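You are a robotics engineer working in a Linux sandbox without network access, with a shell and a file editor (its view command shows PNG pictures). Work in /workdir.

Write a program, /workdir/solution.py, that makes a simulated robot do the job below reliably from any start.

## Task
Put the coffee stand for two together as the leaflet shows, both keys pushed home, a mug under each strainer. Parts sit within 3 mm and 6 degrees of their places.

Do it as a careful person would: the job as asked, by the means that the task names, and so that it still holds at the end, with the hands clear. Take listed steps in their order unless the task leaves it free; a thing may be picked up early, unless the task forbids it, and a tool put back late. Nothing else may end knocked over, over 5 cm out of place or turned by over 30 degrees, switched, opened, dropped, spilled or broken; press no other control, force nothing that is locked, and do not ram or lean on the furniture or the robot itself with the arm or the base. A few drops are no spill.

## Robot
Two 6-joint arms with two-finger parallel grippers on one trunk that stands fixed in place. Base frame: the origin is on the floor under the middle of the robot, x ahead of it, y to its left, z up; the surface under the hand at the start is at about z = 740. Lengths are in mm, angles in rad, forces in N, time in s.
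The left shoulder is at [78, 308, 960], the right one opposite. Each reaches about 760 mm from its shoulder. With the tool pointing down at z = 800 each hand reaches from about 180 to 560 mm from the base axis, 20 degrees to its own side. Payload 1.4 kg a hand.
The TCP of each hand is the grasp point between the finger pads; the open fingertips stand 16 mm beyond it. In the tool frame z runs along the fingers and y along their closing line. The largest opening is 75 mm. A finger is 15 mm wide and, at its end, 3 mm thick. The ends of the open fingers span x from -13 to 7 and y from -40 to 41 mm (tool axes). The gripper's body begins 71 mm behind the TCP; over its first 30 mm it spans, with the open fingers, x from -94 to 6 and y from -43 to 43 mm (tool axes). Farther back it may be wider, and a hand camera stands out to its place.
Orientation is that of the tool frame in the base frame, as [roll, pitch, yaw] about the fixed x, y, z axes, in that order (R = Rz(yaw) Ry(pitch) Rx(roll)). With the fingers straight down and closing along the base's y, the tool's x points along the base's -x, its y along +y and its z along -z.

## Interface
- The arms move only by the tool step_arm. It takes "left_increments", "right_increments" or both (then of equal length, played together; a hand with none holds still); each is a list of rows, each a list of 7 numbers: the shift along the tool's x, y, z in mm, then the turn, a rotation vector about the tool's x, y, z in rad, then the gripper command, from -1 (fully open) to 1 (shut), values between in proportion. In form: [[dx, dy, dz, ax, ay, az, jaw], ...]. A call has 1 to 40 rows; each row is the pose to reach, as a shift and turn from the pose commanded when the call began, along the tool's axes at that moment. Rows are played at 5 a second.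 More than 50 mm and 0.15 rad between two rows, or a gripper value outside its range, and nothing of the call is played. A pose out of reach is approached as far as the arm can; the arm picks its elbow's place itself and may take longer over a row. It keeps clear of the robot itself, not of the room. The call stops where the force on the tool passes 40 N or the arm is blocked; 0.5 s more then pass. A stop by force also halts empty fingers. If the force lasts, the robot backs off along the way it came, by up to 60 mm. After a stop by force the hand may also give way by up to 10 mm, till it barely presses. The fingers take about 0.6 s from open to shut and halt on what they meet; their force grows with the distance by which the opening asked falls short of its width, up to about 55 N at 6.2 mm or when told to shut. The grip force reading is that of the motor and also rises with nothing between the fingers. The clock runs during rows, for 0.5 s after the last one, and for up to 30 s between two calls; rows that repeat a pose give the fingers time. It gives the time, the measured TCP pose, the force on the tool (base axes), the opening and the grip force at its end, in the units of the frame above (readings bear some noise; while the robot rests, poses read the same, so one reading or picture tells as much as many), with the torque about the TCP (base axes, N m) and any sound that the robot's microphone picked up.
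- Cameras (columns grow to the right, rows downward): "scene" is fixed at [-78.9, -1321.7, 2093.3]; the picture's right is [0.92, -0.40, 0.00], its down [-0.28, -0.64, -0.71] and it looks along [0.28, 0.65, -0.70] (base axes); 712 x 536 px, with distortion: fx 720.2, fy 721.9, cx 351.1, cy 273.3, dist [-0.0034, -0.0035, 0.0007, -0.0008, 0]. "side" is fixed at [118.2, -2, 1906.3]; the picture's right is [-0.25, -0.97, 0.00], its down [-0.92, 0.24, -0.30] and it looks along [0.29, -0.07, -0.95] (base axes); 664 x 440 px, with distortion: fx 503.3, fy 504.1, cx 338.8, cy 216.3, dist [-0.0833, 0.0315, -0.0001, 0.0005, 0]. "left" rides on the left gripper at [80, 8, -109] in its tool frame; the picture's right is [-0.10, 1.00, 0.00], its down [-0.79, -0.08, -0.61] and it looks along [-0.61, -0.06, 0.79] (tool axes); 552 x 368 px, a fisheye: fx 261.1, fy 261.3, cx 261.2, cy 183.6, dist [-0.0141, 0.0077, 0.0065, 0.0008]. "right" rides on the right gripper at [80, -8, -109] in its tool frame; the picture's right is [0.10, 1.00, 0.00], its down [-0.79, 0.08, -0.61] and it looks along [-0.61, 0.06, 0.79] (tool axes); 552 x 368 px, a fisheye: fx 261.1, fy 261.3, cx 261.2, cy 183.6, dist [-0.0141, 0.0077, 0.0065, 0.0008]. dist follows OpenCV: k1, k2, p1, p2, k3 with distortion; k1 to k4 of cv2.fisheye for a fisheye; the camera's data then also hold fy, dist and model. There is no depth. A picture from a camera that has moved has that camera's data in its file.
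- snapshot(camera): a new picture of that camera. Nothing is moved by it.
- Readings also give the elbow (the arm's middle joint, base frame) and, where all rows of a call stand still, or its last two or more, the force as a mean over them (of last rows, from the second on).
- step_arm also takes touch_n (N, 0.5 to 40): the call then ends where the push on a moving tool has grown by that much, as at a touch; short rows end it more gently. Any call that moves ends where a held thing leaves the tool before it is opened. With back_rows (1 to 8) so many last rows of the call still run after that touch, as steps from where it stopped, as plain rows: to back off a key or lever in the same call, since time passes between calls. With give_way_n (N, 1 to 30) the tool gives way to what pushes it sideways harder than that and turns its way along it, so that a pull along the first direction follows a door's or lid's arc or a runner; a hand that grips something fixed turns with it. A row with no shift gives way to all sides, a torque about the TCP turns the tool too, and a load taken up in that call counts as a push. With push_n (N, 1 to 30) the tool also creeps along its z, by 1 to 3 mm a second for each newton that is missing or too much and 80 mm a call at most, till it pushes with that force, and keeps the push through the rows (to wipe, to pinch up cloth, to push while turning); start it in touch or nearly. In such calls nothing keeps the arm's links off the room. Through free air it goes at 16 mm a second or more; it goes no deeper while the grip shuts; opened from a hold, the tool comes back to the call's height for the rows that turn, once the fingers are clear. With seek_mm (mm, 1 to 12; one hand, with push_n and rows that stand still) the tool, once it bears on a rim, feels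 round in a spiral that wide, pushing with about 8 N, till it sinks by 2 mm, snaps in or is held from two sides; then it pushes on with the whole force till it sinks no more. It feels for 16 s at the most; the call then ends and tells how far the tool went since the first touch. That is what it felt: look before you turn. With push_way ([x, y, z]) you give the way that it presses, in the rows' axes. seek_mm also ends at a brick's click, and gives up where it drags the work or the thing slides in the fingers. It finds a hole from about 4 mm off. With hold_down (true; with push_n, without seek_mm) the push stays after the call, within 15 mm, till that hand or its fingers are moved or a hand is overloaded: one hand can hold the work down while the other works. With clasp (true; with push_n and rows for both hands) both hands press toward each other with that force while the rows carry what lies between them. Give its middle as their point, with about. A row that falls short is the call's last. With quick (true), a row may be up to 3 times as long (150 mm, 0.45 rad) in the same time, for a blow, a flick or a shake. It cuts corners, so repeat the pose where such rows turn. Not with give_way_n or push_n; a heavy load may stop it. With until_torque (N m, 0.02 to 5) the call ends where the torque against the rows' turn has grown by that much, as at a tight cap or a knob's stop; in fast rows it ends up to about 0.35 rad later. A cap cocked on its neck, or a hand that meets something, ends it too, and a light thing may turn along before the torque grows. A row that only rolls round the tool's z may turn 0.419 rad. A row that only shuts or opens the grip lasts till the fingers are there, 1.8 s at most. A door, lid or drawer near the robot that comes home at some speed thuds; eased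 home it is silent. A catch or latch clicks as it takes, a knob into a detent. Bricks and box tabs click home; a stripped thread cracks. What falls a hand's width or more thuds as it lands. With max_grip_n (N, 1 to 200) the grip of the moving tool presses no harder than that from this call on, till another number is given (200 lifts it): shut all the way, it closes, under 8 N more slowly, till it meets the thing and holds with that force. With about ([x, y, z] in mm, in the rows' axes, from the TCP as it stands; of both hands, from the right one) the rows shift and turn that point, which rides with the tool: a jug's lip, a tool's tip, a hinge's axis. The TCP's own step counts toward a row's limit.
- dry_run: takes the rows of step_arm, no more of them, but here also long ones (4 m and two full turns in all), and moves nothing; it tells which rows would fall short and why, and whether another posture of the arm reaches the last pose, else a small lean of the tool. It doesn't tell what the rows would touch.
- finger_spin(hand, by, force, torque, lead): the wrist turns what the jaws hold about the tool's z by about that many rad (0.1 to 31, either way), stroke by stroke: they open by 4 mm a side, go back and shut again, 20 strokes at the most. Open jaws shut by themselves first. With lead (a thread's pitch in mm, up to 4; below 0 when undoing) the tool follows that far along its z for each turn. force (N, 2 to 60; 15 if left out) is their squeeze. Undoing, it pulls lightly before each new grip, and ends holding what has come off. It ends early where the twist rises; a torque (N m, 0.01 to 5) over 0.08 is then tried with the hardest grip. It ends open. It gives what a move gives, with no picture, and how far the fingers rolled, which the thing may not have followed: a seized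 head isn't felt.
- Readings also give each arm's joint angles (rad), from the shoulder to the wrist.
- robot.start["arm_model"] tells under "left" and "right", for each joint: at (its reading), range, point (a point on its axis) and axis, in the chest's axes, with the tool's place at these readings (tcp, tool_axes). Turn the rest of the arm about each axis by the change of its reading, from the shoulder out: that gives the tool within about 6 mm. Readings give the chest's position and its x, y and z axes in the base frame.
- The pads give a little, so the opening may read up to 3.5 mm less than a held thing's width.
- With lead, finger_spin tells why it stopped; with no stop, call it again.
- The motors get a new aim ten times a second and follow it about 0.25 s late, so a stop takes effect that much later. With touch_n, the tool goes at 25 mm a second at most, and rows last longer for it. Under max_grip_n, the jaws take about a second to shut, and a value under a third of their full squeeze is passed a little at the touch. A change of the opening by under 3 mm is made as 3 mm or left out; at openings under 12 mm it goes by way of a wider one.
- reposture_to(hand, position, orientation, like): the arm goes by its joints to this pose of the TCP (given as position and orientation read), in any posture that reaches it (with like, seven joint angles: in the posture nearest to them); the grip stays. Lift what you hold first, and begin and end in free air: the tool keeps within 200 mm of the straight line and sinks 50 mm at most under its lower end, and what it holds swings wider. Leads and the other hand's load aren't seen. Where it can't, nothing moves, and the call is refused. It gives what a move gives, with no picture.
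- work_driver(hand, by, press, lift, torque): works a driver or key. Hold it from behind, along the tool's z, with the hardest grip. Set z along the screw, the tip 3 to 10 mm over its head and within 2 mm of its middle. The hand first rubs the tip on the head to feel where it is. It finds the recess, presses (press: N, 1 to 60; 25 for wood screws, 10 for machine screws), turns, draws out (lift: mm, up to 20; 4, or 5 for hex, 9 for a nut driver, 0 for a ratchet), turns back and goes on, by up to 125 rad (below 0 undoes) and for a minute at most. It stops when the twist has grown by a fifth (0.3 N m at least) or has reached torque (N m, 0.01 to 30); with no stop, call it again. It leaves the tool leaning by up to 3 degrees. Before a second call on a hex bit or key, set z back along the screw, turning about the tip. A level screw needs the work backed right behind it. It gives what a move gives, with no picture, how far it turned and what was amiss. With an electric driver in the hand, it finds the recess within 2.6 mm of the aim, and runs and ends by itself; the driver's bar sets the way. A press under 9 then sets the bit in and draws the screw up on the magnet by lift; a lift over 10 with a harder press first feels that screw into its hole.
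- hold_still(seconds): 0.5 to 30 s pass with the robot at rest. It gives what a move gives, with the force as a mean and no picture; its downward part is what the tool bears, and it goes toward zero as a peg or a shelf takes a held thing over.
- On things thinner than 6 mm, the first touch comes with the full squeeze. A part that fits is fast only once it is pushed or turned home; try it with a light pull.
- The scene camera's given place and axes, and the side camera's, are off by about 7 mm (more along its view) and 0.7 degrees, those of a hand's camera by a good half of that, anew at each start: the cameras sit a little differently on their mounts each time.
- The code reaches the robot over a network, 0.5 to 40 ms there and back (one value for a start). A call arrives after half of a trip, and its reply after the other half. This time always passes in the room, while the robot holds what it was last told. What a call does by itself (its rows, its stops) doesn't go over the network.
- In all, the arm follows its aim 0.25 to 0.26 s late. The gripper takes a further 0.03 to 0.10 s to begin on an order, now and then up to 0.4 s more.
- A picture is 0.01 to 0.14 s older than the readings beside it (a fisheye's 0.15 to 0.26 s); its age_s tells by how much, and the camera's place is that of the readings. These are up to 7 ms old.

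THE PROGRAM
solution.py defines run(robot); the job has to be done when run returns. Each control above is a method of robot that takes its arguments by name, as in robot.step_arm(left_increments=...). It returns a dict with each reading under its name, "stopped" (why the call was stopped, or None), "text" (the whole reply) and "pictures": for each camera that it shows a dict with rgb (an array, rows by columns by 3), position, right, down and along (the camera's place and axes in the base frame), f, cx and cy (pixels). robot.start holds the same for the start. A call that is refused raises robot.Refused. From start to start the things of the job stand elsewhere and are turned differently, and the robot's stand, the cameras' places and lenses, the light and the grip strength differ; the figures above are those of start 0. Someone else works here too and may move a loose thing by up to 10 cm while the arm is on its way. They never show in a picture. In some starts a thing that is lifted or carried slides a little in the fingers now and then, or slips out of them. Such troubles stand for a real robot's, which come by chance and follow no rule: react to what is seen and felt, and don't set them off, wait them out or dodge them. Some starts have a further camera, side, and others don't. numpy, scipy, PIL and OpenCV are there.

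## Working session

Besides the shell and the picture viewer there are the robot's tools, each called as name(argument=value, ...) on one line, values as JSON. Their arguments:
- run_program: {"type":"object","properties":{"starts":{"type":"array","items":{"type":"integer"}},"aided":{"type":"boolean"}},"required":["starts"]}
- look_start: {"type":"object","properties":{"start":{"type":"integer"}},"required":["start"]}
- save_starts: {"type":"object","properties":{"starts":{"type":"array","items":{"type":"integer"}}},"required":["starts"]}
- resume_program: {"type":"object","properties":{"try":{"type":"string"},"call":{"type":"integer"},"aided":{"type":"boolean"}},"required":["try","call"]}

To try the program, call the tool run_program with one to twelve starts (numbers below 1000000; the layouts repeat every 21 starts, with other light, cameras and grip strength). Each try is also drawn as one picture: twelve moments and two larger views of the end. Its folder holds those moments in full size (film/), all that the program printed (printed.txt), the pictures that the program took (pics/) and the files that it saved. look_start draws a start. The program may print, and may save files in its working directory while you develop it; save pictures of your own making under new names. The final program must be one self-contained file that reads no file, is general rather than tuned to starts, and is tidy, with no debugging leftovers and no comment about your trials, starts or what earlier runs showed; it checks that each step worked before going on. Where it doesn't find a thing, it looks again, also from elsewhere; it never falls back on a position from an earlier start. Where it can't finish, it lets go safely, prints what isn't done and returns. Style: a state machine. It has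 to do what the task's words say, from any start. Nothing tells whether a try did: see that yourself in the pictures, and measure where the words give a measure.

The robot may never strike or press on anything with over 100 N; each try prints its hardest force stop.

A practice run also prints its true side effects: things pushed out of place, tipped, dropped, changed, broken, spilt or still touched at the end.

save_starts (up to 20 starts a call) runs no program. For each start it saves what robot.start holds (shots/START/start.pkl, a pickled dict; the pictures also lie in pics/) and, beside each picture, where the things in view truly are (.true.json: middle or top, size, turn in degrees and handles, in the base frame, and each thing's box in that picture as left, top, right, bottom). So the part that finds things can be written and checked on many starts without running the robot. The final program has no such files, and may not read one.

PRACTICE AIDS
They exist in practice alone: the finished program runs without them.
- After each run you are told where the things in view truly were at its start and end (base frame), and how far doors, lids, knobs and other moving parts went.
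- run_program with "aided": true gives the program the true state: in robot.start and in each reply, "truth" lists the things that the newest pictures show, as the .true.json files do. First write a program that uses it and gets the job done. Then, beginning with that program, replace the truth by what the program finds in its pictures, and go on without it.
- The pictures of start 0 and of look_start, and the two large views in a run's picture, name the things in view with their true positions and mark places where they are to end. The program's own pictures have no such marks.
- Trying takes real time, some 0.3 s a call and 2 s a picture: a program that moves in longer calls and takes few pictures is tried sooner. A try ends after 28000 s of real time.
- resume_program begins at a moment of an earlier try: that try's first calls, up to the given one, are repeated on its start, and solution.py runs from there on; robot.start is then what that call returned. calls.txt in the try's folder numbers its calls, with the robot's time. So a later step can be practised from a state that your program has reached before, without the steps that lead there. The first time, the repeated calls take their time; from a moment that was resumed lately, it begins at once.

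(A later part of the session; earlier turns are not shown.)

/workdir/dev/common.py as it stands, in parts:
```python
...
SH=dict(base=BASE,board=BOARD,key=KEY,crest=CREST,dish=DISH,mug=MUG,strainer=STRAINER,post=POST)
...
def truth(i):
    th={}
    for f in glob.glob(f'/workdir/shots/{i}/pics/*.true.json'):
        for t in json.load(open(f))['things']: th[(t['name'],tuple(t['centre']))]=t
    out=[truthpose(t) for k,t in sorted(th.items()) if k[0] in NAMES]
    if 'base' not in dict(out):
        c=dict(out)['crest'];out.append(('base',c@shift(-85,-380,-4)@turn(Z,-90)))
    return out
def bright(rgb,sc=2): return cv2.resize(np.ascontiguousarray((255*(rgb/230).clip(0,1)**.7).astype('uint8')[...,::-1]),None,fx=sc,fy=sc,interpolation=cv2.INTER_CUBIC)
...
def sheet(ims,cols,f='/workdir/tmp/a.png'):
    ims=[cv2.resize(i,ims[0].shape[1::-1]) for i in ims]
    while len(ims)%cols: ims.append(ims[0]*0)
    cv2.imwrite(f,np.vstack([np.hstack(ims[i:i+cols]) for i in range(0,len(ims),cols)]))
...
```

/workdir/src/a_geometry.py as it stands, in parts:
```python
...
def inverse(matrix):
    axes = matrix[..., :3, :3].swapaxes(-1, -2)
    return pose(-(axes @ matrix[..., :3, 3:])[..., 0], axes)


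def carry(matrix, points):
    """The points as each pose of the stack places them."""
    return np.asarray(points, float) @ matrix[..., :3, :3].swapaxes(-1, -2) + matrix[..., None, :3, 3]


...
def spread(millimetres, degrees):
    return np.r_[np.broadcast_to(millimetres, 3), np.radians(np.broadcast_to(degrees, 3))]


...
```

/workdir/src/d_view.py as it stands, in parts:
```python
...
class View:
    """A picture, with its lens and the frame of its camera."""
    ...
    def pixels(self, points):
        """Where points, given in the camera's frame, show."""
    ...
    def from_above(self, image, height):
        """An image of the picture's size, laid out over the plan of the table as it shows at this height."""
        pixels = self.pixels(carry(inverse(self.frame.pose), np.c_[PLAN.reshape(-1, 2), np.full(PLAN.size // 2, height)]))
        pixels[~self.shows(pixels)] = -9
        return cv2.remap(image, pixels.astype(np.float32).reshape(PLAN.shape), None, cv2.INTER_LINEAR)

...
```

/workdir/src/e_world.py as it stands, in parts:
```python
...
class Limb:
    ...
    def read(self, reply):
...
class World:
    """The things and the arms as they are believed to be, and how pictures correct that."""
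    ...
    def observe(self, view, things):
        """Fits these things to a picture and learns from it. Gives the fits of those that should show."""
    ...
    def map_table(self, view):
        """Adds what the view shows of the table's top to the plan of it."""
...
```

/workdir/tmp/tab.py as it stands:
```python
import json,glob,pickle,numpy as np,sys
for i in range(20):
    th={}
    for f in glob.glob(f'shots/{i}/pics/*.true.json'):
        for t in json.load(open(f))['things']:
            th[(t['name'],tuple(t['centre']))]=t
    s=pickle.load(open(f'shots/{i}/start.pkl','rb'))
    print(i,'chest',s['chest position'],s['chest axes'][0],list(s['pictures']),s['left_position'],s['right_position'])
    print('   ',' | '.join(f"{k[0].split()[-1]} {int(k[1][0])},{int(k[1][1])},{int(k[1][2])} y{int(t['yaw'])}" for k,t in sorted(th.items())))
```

```bash
cd /workdir; cat src/e_world.py dev/lib.py dev/common.py dev/t_det.py
```

```text
# ---------------------------------------------------------------------------------------------------- world

class Thing:
    """A part of the stand or a fixture. Its status: missing, fixed, loose, held or fitted."""

    def __init__(self, name, shape, belief):
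        self.name, self.shape, self.status = name, shape, "missing"
        self.frame = Frame(belief, pose(), np.zeros(6))

    def put(self, status, local, sigmas, parent=None):
        self.status = status
        self.frame.put(local, sigmas, parent, self.shape.middle)

    @property
    def pose(self):
        return self.frame.pose


class Limb:
    """What is known of one arm: its linkage, its camera, its fingers and what they hold."""

    def __init__(self, belief, hand, reply):
        self.hand, self.held = hand, None
        self.linkage = Linkage(belief, hand, np.zeros(6))
        self.fingers = [Thing("finger", shape, belief) for shape in FINGERS]
        self.read(reply)
        mount = inverse(self.reading) @ camera_pose(reply["pictures"][hand])
        self.camera = Frame(belief, mount, spread((2.3, 2.3, 4.5), 0.4), self.linkage)

    def read(self, reply):
        axes = Rotation.from_euler("xyz", reply[self.hand + "_orientation"]).as_matrix()
        self.reading = pose(reply[self.hand + "_position"], axes)
        self.gap = reply[self.hand + "_finger_gap"]
        self.force = np.array(reply[self.hand + "_contact_force"])
        self.linkage.moved_to(backward(self.hand, self.reading)[0])
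        for side, finger in zip(SIDES, self.fingers):
            finger.put("fixed", shift(y=side * self.gap / 2), spread(0.15, 0.1), self.linkage)

    @property
    def pose(self):
        return self.linkage.pose

    def balls(self):
        linkage = self.linkage
        tool, points, directions = forward(self.hand, linkage.angles + linkage.slack(linkage.angles))
        balls = loft(place_balls(tool, hand_balls(self.hand, self.gap)), link_balls(points, directions))
        return place_balls(linkage.stance, balls)


GOOD_FIT = 0.45
FIT_FLOOR = np.diag(spread(0.2, 0.15) ** 2)


class World:
    """The things and the arms as they are believed to be, and how pictures correct that."""

    def __init__(self, reply):
        self.belief = Belief()
        self.limbs = {hand: Limb(self.belief, hand, reply) for hand in HANDS}
        self.cameras = {hand: limb.camera for hand, limb in self.limbs.items()}
        for name, picture in reply["pictures"].items():
            if name not in HANDS:
                self.cameras[name] = Frame(self.belief, camera_pose(picture), spread((4, 4, 7), 0.5))
        self.things, self.table = [], np.zeros(PLAN.shape[:2], bool)

    def add(self, name, shape):
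        self.things.append(Thing(name, shape, self.belief))
        return self.things[-1]

    def present(self):
        return [thing for thing in self.things if thing.status != "missing"]

    def blockers(self, camera):
        """Everything that can hide something from a camera frame, as a function of the thing that is looked at."""
        solids, balls = self.present(), []
        extra = []
        for limb in self.limbs.values():
            if camera is limb.camera:
                solids += limb.fingers
                extra.append((PALM, limb.pose))
                balls.append(limb.balls()[-16:-3])
            else:
                balls.append(limb.balls() + [0, 0, 0, 3])
        placed = {thing: (thing.shape, thing.pose) for thing in solids}
        return lambda target: Blockers([item for thing, item in placed.items() if thing is not target] + extra,
                                       loft(*balls))

    def relative(self, view, thing):
        """A thing's pose in the camera's frame, and how a twist of it there depends on the belief."""
        placed = thing.pose
        rows = adjoint(inverse(placed)) @ (thing.frame.jacobian() - view.frame.jacobian())
        return inverse(view.frame.pose) @ placed, rows

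    def observe(self, view, things):
        """Fits these things to a picture and learns from it. Gives the fits of those that should show."""
        before = self.belief.mean.copy(), self.belief.covariance.copy()
        for _ in range(3):
            blockers, camera = self.blockers(view.frame), inverse(view.frame.pose)
            shown = {thing: visible_edges(view, thing.shape, camera @ thing.pose, blockers(thing), 3)
                     for thing in things}
            shown = {thing: edges for thing, edges in sorted(shown.items(), key=lambda item: -len(item[1]))
                     if len(edges) >= 12}
            resting = {thing: edges for thing, edges in shown.items() if thing.status != "held"}
            guessed = self.align(view, resting)
            blockers = self.blockers(view.frame)
            fits = {thing: self.measure(view, thing, blockers(thing)) for thing in shown}
            agreeing = sum(fits[thing].points for thing in resting if fits[thing].quality > GOOD_FIT)
            if not guessed or agreeing > 0.5 * sum(map(len, resting.values())):
                return fits
            self.belief.mean, self.belief.covariance = (values.copy() for values in before)
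        return {}

    def align(self, view, shown):
        """Where the camera's pose is still rough, matches all things at once. Tells whether it did."""
        if not shown:
            return False
        anchor = min(shown, key=lambda thing: np.trace(self.belief.about(self.relative(view, thing)[1])[:3, :3]))
        relative, rows = self.relative(view, anchor)
        edges = Edges.joined([edges.moved(inverse(anchor.pose) @ thing.pose) for thing, edges in shown.items()])
        rates, covariance = pixel_rates(view, edges.points, relative).reshape(-1, 6), self.belief.about(rows)
        normal = rates.T @ rates / len(edges)
        if np.trace(normal @ covariance) < 4 ** 2:
            return False
        self.belief.learn(rows, normal, normal @ search(view, edges, relative, covariance), FIT_FLOOR)
        return True

    def measure(self, view, thing, blockers):
        relative, rows = self.relative(view, thing)
        covariance = self.belief.about(rows) + FIT_FLOOR
        start = search(view, visible_edges(view, thing.shape, relative, blockers, 3), relative, covariance)
        fit = fit_edges(view, thing.shape, relative, covariance, blockers, start)
        if fit.quality > GOOD_FIT:
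            self.belief.learn(rows, fit.information, fit.pull, FIT_FLOOR)
        return fit

    def map_table(self, view):
        """Adds what the view shows of the table's top to the plan of it."""
        wood = view.from_above(view.likeness[COLOUR_INDEX["table"]], TABLE) > 0.6
        wood = cv2.morphologyEx((wood | self.table).astype(np.uint8), cv2.MORPH_OPEN, np.ones((5, 5)))
        count, labels, sizes, _ = cv2.connectedComponentsWithStats(wood)
        if count > 1:
            largest = cv2.findNonZero(np.uint8(labels == 1 + sizes[1:, cv2.CC_STAT_AREA].argmax()))
            self.table = cv2.fillConvexPoly(np.zeros_like(wood), cv2.convexHull(largest), 1) > 0

    def unexplained(self, view, sought):
        """The pixels that no known thing accounts for."""
        mask = np.ones(view.rgb.shape[:2], np.uint8)
        for thing in self.present():
            for corners in thing.shape.solids * (thing is not sought and thing.shape.colours[0] != "table"):
                pixels = view.pixels(carry(inverse(view.frame.pose) @ thing.pose, corners))
                if view.shows(pixels).any():
                    cv2.fillConvexPoly(mask, cv2.convexHull(pixels.round().astype(np.int32)), 0)
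        return mask

    def find(self, views, thing, rests, area, sigmas):
        """Searches the pictures for a thing. Gives the pose that they bear out best, with its merit, or None."""
        shape, best = thing.shape, None
        blockers = [self.blockers(view.frame)(thing) for view in views]
        masks = [self.unexplained(view, thing) for view in views]
        for view, blocker, mask in zip(views, blockers, masks):
            for placed in sightings(view, shape, rests, area, mask):
                placed, fit = settle(view, shape, placed, sigmas, blocker)
                if fit.quality > GOOD_FIT:
                    merit = sum(evidence(other, shape, placed, *rest) for other, *rest in zip(views, blockers, masks))
                    best = max(best or (0, None), (merit, placed), key=lambda item: item[0])
        return best


def pivoted(placed, pivot, sigmas):
    """The covariance of a pose's twist, from sigmas that go by the parent's axes and turn it about its pivot."""
    change = adjoint(inverse(placed) @ pose(carry(placed, [pivot])[0]))
    return change @ np.diag(np.square(sigmas)) @ change.T


def settle(view, shape, placed, sigmas, blockers):
    """Fits a shape near a pose, without learning from it."""
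    relative, covariance = inverse(view.frame.pose) @ placed, pivoted(placed, shape.middle, sigmas)
    start = search(view, visible_edges(view, shape, relative, blockers, 3), relative, covariance)
    fit = fit_edges(view, shape, relative, covariance, blockers, start)
    return placed @ from_twist(fit.twist), fit


def evidence(view, shape, placed, blockers, unexplained):
    """How strongly a view bears out a shape near a pose by edges and colour; 0 where it can't tell."""
    placed, fit = settle(view, shape, placed, spread((3, 3, 1), (0.3, 0.3, 1)), blockers)
    points = carry(placed, shape.body)
    pixels = view.pixels(carry(inverse(view.frame.pose), points))
    seen = view.shows(pixels) & ~blockers.hide(view.frame.pose[:3, 3], points)
    likeness = view.likeness[COLOUR_INDEX[shape.colours[0]]] * unexplained
    colour = view.pick(likeness[None], 0, pixels[seen]).mean() if seen.any() else 0
    return seen.mean() * (fit.quality - 0.5 + min(colour, 0.7) - 0.25)

import glob,json,pickle,time,sys,os
for _f in sorted(glob.glob('/workdir/src/[a-y]_*.py')): exec(compile(('import numpy as np\n' if 0 else '')+open(_f).read(),_f,'exec'))
exec(compile(open('/workdir/dev/common.py').read(),'/workdir/dev/common.py','exec'))
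import glob,json,pickle,time,sys,os
np.set_printoptions(precision=2, suppress=True, linewidth=170)
NAMES={'stand base':'base','top board':'board','wooden key':'key','painted crest':'crest','drip dish':'dish','blue enamel mug':'mug','strainer cone':'strainer','stand post':'post'}
SH=dict(base=BASE,board=BOARD,key=KEY,crest=CREST,dish=DISH,mug=MUG,strainer=STRAINER,post=POST)
def truthpose(t):
    k=NAMES[t['name']];c=np.array(t['centre'],float);R=turn(Z,t['yaw'])
    if k=='post' and t['tilt']>45: R=R@turn(Y,-90);return k,pose(c)@R@shift(z=-117)
    p=(pose(c)@R@pose(-np.array({'mug':[11,0,0],'strainer':[0,-22,0]}.get(k,[0,0,0]))));p[2,3]=t['foot_top_z'][0]
    return k,p
def truth(i):
    th={}
    for f in glob.glob(f'/workdir/shots/{i}/pics/*.true.json'):
        for t in json.load(open(f))['things']: th[(t['name'],tuple(t['centre']))]=t
    out=[truthpose(t) for k,t in sorted(th.items()) if k[0] in NAMES]
    if 'base' not in dict(out):
        c=dict(out)['crest'];out.append(('base',c@shift(-85,-380,-4)@turn(Z,-90)))
    return out
def bright(rgb,sc=2): return cv2.resize(np.ascontiguousarray((255*(rgb/230).clip(0,1)**.7).astype('uint8')[...,::-1]),None,fx=sc,fy=sc,interpolation=cv2.INTER_CUBIC)
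def overlay(world,view,fits,sc=2,things=None):
    im=bright(view.rgb,sc);bl=world.blockers(view.frame);C=inverse(view.frame.pose)
    for t in things or fits:
        e=visible_edges(view,t.shape,C@t.pose,bl(t),3);u=view.pixels(carry(C@t.pose,e.points));f=fits.get(t);col=(255,255,0) if f is None else (0,255,0) if f.quality>GOOD_FIT else (255,0,255)
        for a in u: cv2.circle(im,tuple(np.round(((a+.5)*sc-.5)*16).astype(int)),7,col,-1,cv2.LINE_AA,4)
        if f and len(u): cv2.putText(im,f'{f.quality:.2f}',tuple((u.mean(0)*sc).astype(int)),0,.45,(0,255,255),1)
    return im
def sheet(ims,cols,f='/workdir/tmp/a.png'):
    ims=[cv2.resize(i,ims[0].shape[1::-1]) for i in ims]
    while len(ims)%cols: ims.append(ims[0]*0)
    cv2.imwrite(f,np.vstack([np.hstack(ims[i:i+cols]) for i in range(0,len(ims),cols)]))
def deg(t): return np.r_[t[:3],np.degrees(t[3:])]
exec(open('/workdir/dev/lib.py').read())
REST=dict(leaflet=pose(),base=pose(),board=shift(z=12),post=shift(z=9)@turn(Y,-90),strainer=shift(z=27),dish=pose(),mug=pose(),crest=shift(z=4),key=pose());SH['leaflet']=LEAFLET
cams=sys.argv[1].split(',');ims=[]
for i in (map(int,sys.argv[2:]) if sys.argv[2:] else range(20)):
    s=pickle.load(open(f'/workdir/shots/{i}/start.pkl','rb'));w=World(s);tr=truth(i);t0=time.time()
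    vs=[View(s['pictures'][c],w.cameras[c]) for c in cams]
    for v in vs: w.map_table(v)
    txt=''
    for k in 'base leaflet board post post strainer strainer dish dish mug mug crest key key'.split():
        t=w.add(k,SH[k]);sg=spread((5,5,6 if k=='board' else .3),(1,1,6) if k=='board' else (.1,.1,6))
        b=w.find(vs,t,[REST[k]],w.table,sg)
        if b is None or b[1] is None: txt+=f' {k[:3]}:--';continue
        t.put('loose',b[1],sg)
        for v in vs: w.observe(v,[t])
        if k=='leaflet': txt+=f' lea:{b[0]:.2f}';continue
        m=pose(t.shape.middle);d,a=min([apart(M@m,t.pose@m) if k!='dish' else (apart(M,t.pose)[0],0) for n,M in tr if n==k])
        if k in('base','crest'): a=min(a,180-a)
        txt+=f' {k[:3]}:{b[0]:.2f}'+(f'[d{d:.0f}]' if d>32 else f'[a{a:.0f}]' if a>12 else '')
    print(i,'%.0fs'%(time.time()-t0),txt,flush=True)
    for v in vs: ims.append(overlay(w,v,{},1.4,w.present()))
if sys.argv[2:]: sheet(ims,2)
```

```bash
cd /workdir; timeout 200 python3 dev/t_det.py scene,side 0 16; python3 tmp/tab.py | head -60
```

```text
0 25s  bas:0.88 lea:1.40 boa:1.24 pos:1.22 pos:1.02 str:-- str:-- dis:1.29 dis:1.22 mug:1.26 mug:0.62 cre:0.59 key:0.90 key:0.76
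16 18s  bas:1.17 lea:1.47 boa:0.95 pos:1.10 pos:1.11 str:-- str:-- dis:-- dis:-- mug:-- mug:-- cre:1.05 key:1.45 key:1.44
0 chest [-0.1, -0.1, 959.9] [1.0, -0.0004, 0.0] ['scene', 'right', 'left', 'side'] [287.4, 422.1, 966.3] [227.8, -496.8, 1011.5]
    mug 433,-279,771 y69 | mug 653,-272,771 y-68 | dish 322,13,748 y-67 | dish 584,-582,748 y156 | crest 580,330,776 y0 | post 569,175,749 y-179 | post 580,269,749 y175 | cone 462,-499,812 y0 | cone 558,-499,812 y0 | board 650,-50,759 y-90 | key 410,190,750 y72 | key 573,452,750 y-133
1 chest [0.1, -0.0, 959.9] [1.0, 0.0, 0.0] ['scene', 'right', 'left', 'side'] [260.2, 467.2, 995.5] [263.6, -459.9, 967.0]
    mug 516,-258,771 y4 | mug 644,-220,771 y-149 | dish 325,-220,748 y137 | dish 484,-170,748 y-81 | crest 530,430,776 y0 | post 519,263,749 y-179 | post 542,349,749 y-172 | cone 412,-399,812 y0 | cone 508,-399,812 y0 | board 623,55,759 y93 | key 283,318,750 y-36 | key 488,538,750 y64
2 chest [-0.0, 0.0, 960.1] [1.0, -0.0004, 0.0] ['scene', 'right', 'left', 'side'] [309.2, 126.3, 967.6] [303.7, -134.3, 968.0]
    mug 324,-392,771 y-151 | mug 333,-265,771 y-178 | dish 325,-103,748 y62 | dish 534,-300,748 y-22 | crest 580,380,776 y0 | base 495,0,756 y-90 | post 436,216,749 y-178 | post 613,305,749 y173 | cone 462,-449,812 y0 | cone 558,-449,812 y0 | board 650,0,759 y-90 | key 454,353,750 y-141 | key 562,443,750 y16
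3 chest [-0.1, 0.2, 959.9] [1.0, -0.0004, 0.0] ['scene', 'right', 'left', 'side'] [283.7, 428.3, 964.2] [233.3, -491.4, 965.6]
    mug 318,-225,771 y85 | mug 701,-319,771 y160 | dish 555,-390,748 y-44 | dish 701,-475,748 y-107 | crest 580,280,776 y0 | post 554,192,749 y-178 | post 557,112,749 y177 | cone 462,-549,812 y0 | cone 558,-549,812 y0 | board 650,-100,759 y-90 | key 385,314,750 y119 | key 559,373,750 y67
4 chest [0.0, 0.0, 960.1] [1.0, 0.0, 0.0] ['scene', 'right', 'left', 'side'] [313.1, 355.3, 965.1] [331.4, -420.8, 967.0]
    mug 276,-329,771 y-8 | mug 646,-517,771 y-130 | dish 194,-470,748 y10 | dish 447,-522,748 y-96 | crest 530,130,776 y0 | base 445,-250,756 y-90 | post 441,74,749 y177 | post 512,-49,749 y-180 | cone 412,-699,812 y0 | cone 508,-699,812 y0 | board 597,-250,759 y-90 | key 477,179,750 y179 | key 628,72,750 y-145
5 chest [0.1, 0.0, 960.1] [1.0, -0.0004, 0.0] ['scene', 'right', 'left', 'side'] [305.4, 384.2, 984.9] [309.8, -351.1, 967.5]
    mug 260,-245,771 y-40 | mug 686,-494,771 y77 | dish 261,-550,748 y18 | dish 348,-407,748 y-64 | crest 580,180,776 y0 | base 495,-200,756 y-90 | post 436,6,749 y-180 | post 491,107,749 y174 | cone 462,-649,812 y0 | cone 558,-649,812 y0 | board 665,-218,759 y83 | key 412,218,750 y-22 | key 501,237,750 y-130
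6 chest [-0.0, -0.1, 960.1] [1.0, 0.0002, 0.0] ['scene', 'right', 'left', 'side'] [186.2, 629.4, 968.2] [270.1, 29.7, 967.2]
    mug 495,169,771 y39 | mug 722,394,771 y91 | dish 303,286,748 y50 | dish 596,325,748 y-85 | crest 177,785,776 y45 | base 385,456,756 y-45 | post 184,697,749 y-140 | post 295,674,749 y-138 | cone 680,115,812 y45 | cone 747,183,812 y45 | board 495,566,759 y-45 | key 102,855,750 y10 | key 210,383,750 y158
7 chest [-0.1, 0.1, 960.1] [1.0, 0.0, 0.0] ['scene', 'right', 'left', 'side'] [248.6, 479.4, 966.9] [273.9, -447.1, 965.2]
    mug 574,-170,771 y-88 | mug 686,-210,771 y-47 | dish 292,-233,748 y159 | dish 297,18,748 y-111 | crest 530,480,776 y0 | post 440,406,749 y177 | post 509,314,749 y-174 | cone 412,-349,812 y0 | cone 508,-349,812 y0 | board 600,100,759 y-90 | key 330,279,750 y91 | key 426,576,750 y-141
8 chest [-0.1, -0.0, 960.0] [1.0, -0.0004, 0.0] ['scene', 'right', 'left', 'side'] [270.0, -44.9, 968.6] [322.2, -362.2, 1000.8]
    mug 275,-290,771 y-5 | mug 314,-556,771 y-49 | dish 271,-410,748 y-4 | dish 605,-554,748 y92 | crest 530,130,776 y0 | base 445,-250,756 y-90 | post 447,-25,749 y-180 | post 463,50,749 y177 | cone 412,-699,812 y0 | cone 508,-699,812 y0 | board 600,-250,759 y-90 | key 293,59,750 y-128 | key 332,180,750 y109
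9 chest [-0.1, 0.0, 960.0] [1.0, -0.0004, 0.0] ['scene', 'right', 'left', 'side'] [299.5, 147.6, 967.9] [267.9, -456.4, 966.1]
    mug 544,-229,771 y-83 | mug 662,-270,771 y51 | dish 228,-172,748 y-104 | dish 296,34,748 y-34 | crest 530,430,776 y0 | base 445,50,756 y-90 | post 437,268,749 y179 | post 469,360,749 y-179 | cone 412,-399,812 y0 | cone 508,-399,812 y0 | board 616,58,759 y78 | key 296,336,750 y120 | key 390,437,750 y83
10 chest [0.1, -0.0, 960.1] [1.0, -0.0004, 0.0] ['scene', 'right', 'left', 'side'] [293.4, 415.0, 965.7] [300.2, -257.4, 1008.8]
    mug 256,-382,771 y-157 | mug 430,-314,771 y156 | dish 613,-288,748 y-31 | dish 706,-454,748 y-64 | crest 580,330,776 y0 | base 495,-50,756 y-90 | post 468,169,749 y-175 | post 574,264,749 y174 | cone 462,-499,812 y0 | cone 558,-499,812 y0 | board 650,-50,759 y-90 | key 355,262,750 y172 | key 444,372,750 y65
11 chest [0.1, 0.0, 959.9] [1.0, 0.0, 0.0] ['scene', 'right', 'left', 'side'] [268.0, -50.9, 968.9] [159.2, -544.2, 967.1]
    mug 202,-487,771 y-161 | mug 336,-661,771 y52 | dish 202,-174,748 y-32 | dish 343,-150,748 y43 | crest 750,-71,776 y-45 | base 421,-279,756 y-135 | post 553,-103,749 y138 | post 652,-69,749 y127 | cone 80,-573,812 y-45 | cone 148,-641,812 y-45 | board 512,-420,759 y-139 | key 492,124,750 y-50 | key 760,-332,750 y-50
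12 chest [0.2, -0.1, 959.9] [1.0, -0.0004, 0.0] ['scene', 'right', 'left', 'side'] [311.4, 118.2, 967.8] [345.1, -190.2, 967.0]
    mug 588,-260,771 y97 | mug 720,-273,771 y-55 | dish 289,-165,748 y-32 | dish 437,-261,748 y-174 | crest 530,380,776 y0 | base 445,0,756 y-90 | post 500,224,749 y-179 | post 504,316,749 y180 | cone 412,-449,812 y0 | cone 508,-449,812 y0 | board 600,0,759 y-90 | key 279,328,750 y-104 | key 649,254,750 y96
13 chest [0.0, 0.0, 960.0] [1.0, -0.0004, 0.0] ['scene', 'right', 'left', 'side'] [268.0, 48.7, 1002.7] [331.2, -213.6, 967.4]
    mug 313,-264,771 y-97 | mug 424,-327,771 y-159 | dish 283,-405,748 y64 | dish 676,-344,748 y145 | crest 530,280,776 y0 | base 445,-100,756 y-90 | post 514,203,749 y169 | post 520,103,749 y177 | cone 412,-549,812 y0 | cone 508,-549,812 y0 | board 642,-103,759 y-90 | key 349,289,750 y-76 | key 513,350,750 y-6
14 chest [0.1, -0.0, 960.1] [1.0, -0.0004, 0.0] ['scene', 'right', 'left', 'side'] [276.9, 439.9, 965.3] [333.8, -211.6, 967.1]
    mug 358,-283,771 y87 | mug 652,-342,771 y-44 | dish 244,-129,748 y-85 | dish 556,-230,748 y-173 | crest 530,380,776 y0 | base 445,0,756 y-90 | post 469,288,749 y178 | post 525,208,749 y179 | cone 412,-449,812 y0 | cone 508,-449,812 y0 | board 600,0,759 y-90 | key 256,301,750 y24 | key 659,315,750 y-179
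15 chest [0.0, 0.0, 959.9] [1.0, -0.0004, 0.0] ['scene', 'right', 'left', 'side'] [313.7, 112.3, 967.7] [341.4, -199.8, 967.3]
    mug 332,-219,771 y-46 | mug 451,-246,771 y92 | dish 282,-399,748 y3 | dish 566,-274,748 y174 | crest 580,380,776 y0 | base 495,0,756 y-90 | post 580,207,749 y-177 | post 589,299,749 y-175 | cone 462,-449,812 y0 | cone 558,-449,812 y0 | board 650,0,759 y-90 | key 211,175,750 y-159 | key 325,353,750 y71
16 chest [-0.0, 0.0, 960.1] [1.0, -0.0004, 0.0] ['scene', 'right', 'left', 'side'] [295.5, 403.1, 965.3] [304.3, -250.4, 967.6]
    mug 294,-248,771 y-163 | mug 416,-327,771 y169 | dish 300,-378,748 y-12 | dish 517,-321,748 y-90 | crest 530,280,776 y0 | base 445,-100,756 y-90 | post 501,123,749 y179 | post 520,207,749 y180 | cone 412,-549,812 y0 | cone 508,-549,812 y0 | board 614,-320,754 y88 | key 253,-23,750 y32 | key 665,144,750 y-11
17 chest [0.3, 0.0, 960.0] [1.0, 0.0, 0.0] ['scene', 'right', 'left', 'side'] [267.3, -52.2, 968.8] [157.8, -539.7, 990.2]
    mug 236,-263,771 y146 | mug 358,-534,771 y165 | dish 428,-815,748 y35 | dish 532,-552,748 y26 | crest 530,130,776 y0 | base 445,-250,756 y-90 | post 470,51,749 y175 | post 498,-34,749 y178 | cone 412,-699,812 y0 | cone 508,-699,812 y0 | board 591,-246,759 y-90 | key 328,-104,750 y-171 | key 649,114,750 y10
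18 chest [-0.1, -0.0, 960.2] [1.0, -0.0004, 0.0] ['scene', 'right', 'left', 'side'] [314.5, 108.2, 967.9] [256.8, -471.2, 967.4]
    mug 371,-305,771 y-9 | mug 650,-287,771 y-55 | dish 313,-103,748 y84 | dish 522,-229,748 y24 | crest 580,380,776 y0 | base 495,0,756 y-90 | post 550,204,749 y180 | post 550,308,749 y-173 | cone 462,-449,812 y0 | cone 558,-449,812 y0 | board 653,3,759 y-90 | key 327,148,750 y-128 | key 358,451,750 y-158
19 chest [0.0, 0.0, 959.8] [1.0, -0.0004, 0.0] ['scene', 'right', 'left', 'side'] [310.3, 124.5, 967.6] [256.6, -468.8, 965.3]
    mug 358,-231,771 y-131 | mug 484,-223,771 y17 | dish 653,-430,748 y-137 | dish 678,-230,748 y119 | crest 530,380,776 y0 | base 445,0,756 y-90 | post 508,206,749 y-178 | post 555,323,749 y-178 | cone 412,-449,812 y0 | cone 508,-449,812 y0 | board 600,0,759 y-90 | key 317,249,750 y17 | key 355,392,750 y163
```

View /workdir/tmp/a.png

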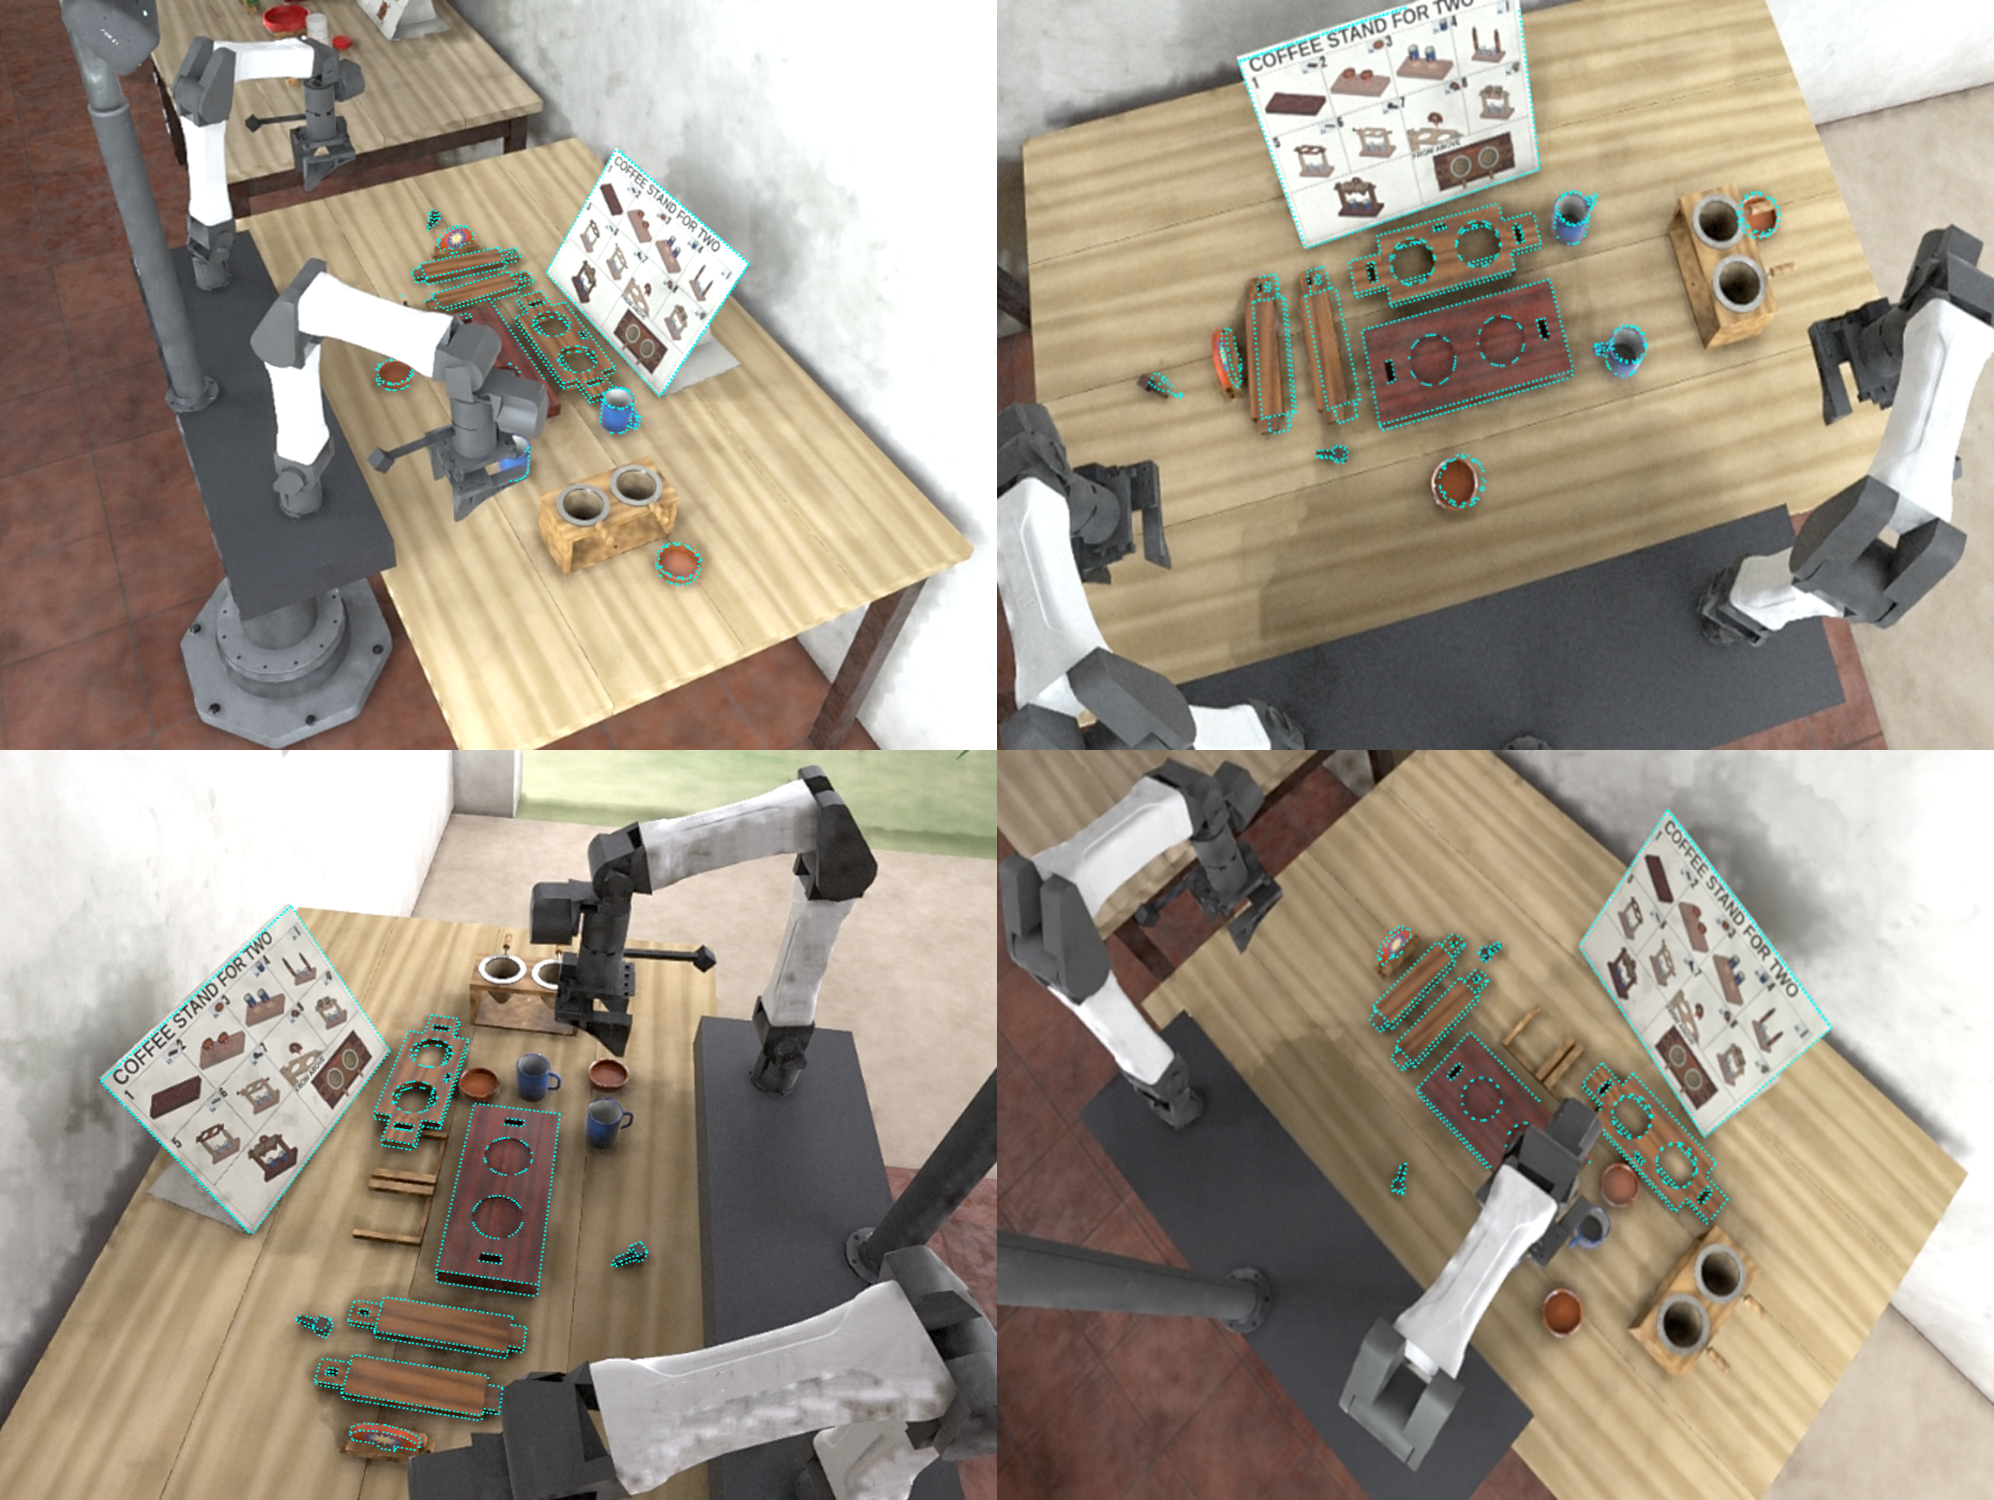

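```bash
cd /workdir; cat > dev/t_tab.py <<'EOF'
exec(open('/workdir/dev/lib.py').read())
ims=[]
for i in range(20):
    s=pickle.load(open(f'/workdir/shots/{i}/start.pkl','rb'));w=World(s)
    vs=[View(s['pictures'][c],w.cameras[c]) for c in sys.argv[1].split(',')]
    for v in vs: w.map_table(v)
    im=vs[0].from_above(vs[0].rgb,TABLE)[...,::-1].copy()
    c,_=cv2.findContours(w.table.astype('uint8'),0,1);cv2.drawContours(im,c,-1,(0,255,0),1)
    im=np.ascontiguousarray(im[::-1,::-1]);cv2.putText(im,str(i),(3,15),0,.5,(0,255,255),1);ims.append(im)
sheet(ims,4)
EOF
python3 dev/t_tab.py scene
```

```text
(no output)
```

View /workdir/tmp/a.png

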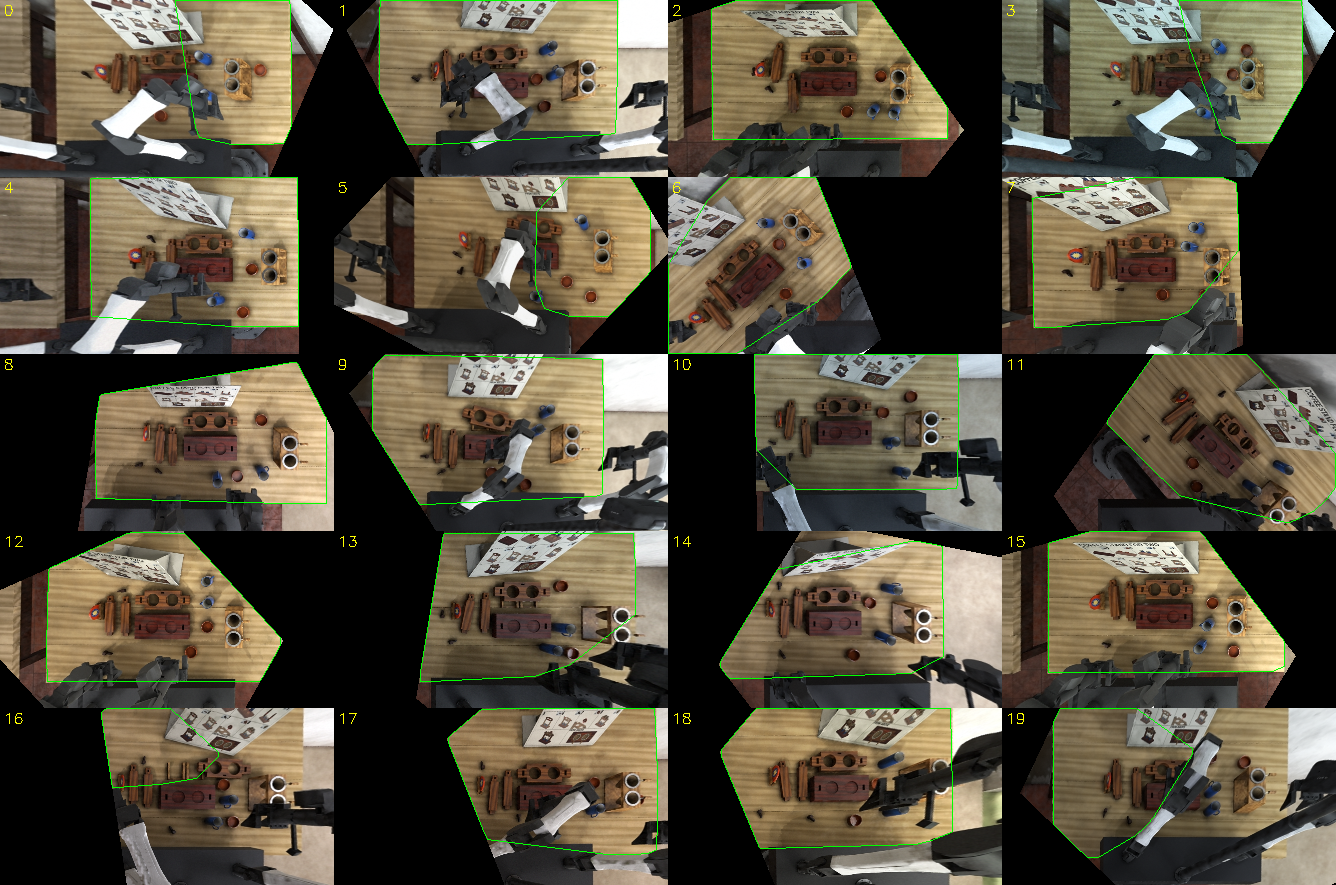

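```bash
cd /workdir; cat > tmp/z.py <<'EOF'
exec(open('/workdir/dev/lib.py').read())
ims=[]
for i,c in ((16,'scene'),(16,'side'),(13,'side'),(9,'side'),(5,'side'),(1,'side')):
    s=pickle.load(open(f'/workdir/shots/{i}/start.pkl','rb'));w=World(s);tr=dict(truth(i))
    v=View(s['pictures'][c],w.cameras[c])
    for k in ('base','board'):
        t=w.add(k,SH[k]);t.put('loose',tr[k],spread(.3,.1))
    w.observe(v,w.things)
    xs,ys=np.meshgrid(np.arange(-330,330,1.),np.arange(280,-30,-1.))
    P=carry(tr['base'],np.c_[xs.ravel(),ys.ravel(),np.full(xs.size,12)])
    u=v.pixels(carry(inverse(v.frame.pose),P)).reshape(*xs.shape,2).astype('f4')
    im=bright(cv2.remap(v.rgb,u,None,cv2.INTER_CUBIC),1)
    for x in range(-300,301,50): cv2.line(im,(x+330,0),(x+330,12),(0,255,0),1);cv2.putText(im,str(x),(x+318,24),0,.35,(0,0,255),1)
    for y in range(0,281,50): cv2.line(im,(0,280-y),(12,280-y),(0,255,0),1);cv2.putText(im,str(y),(14,284-y),0,.35,(0,0,255),1)
    ims.append(im)
sheet(ims,2)
EOF
python3 tmp/z.py
```

```text
(no output)
```

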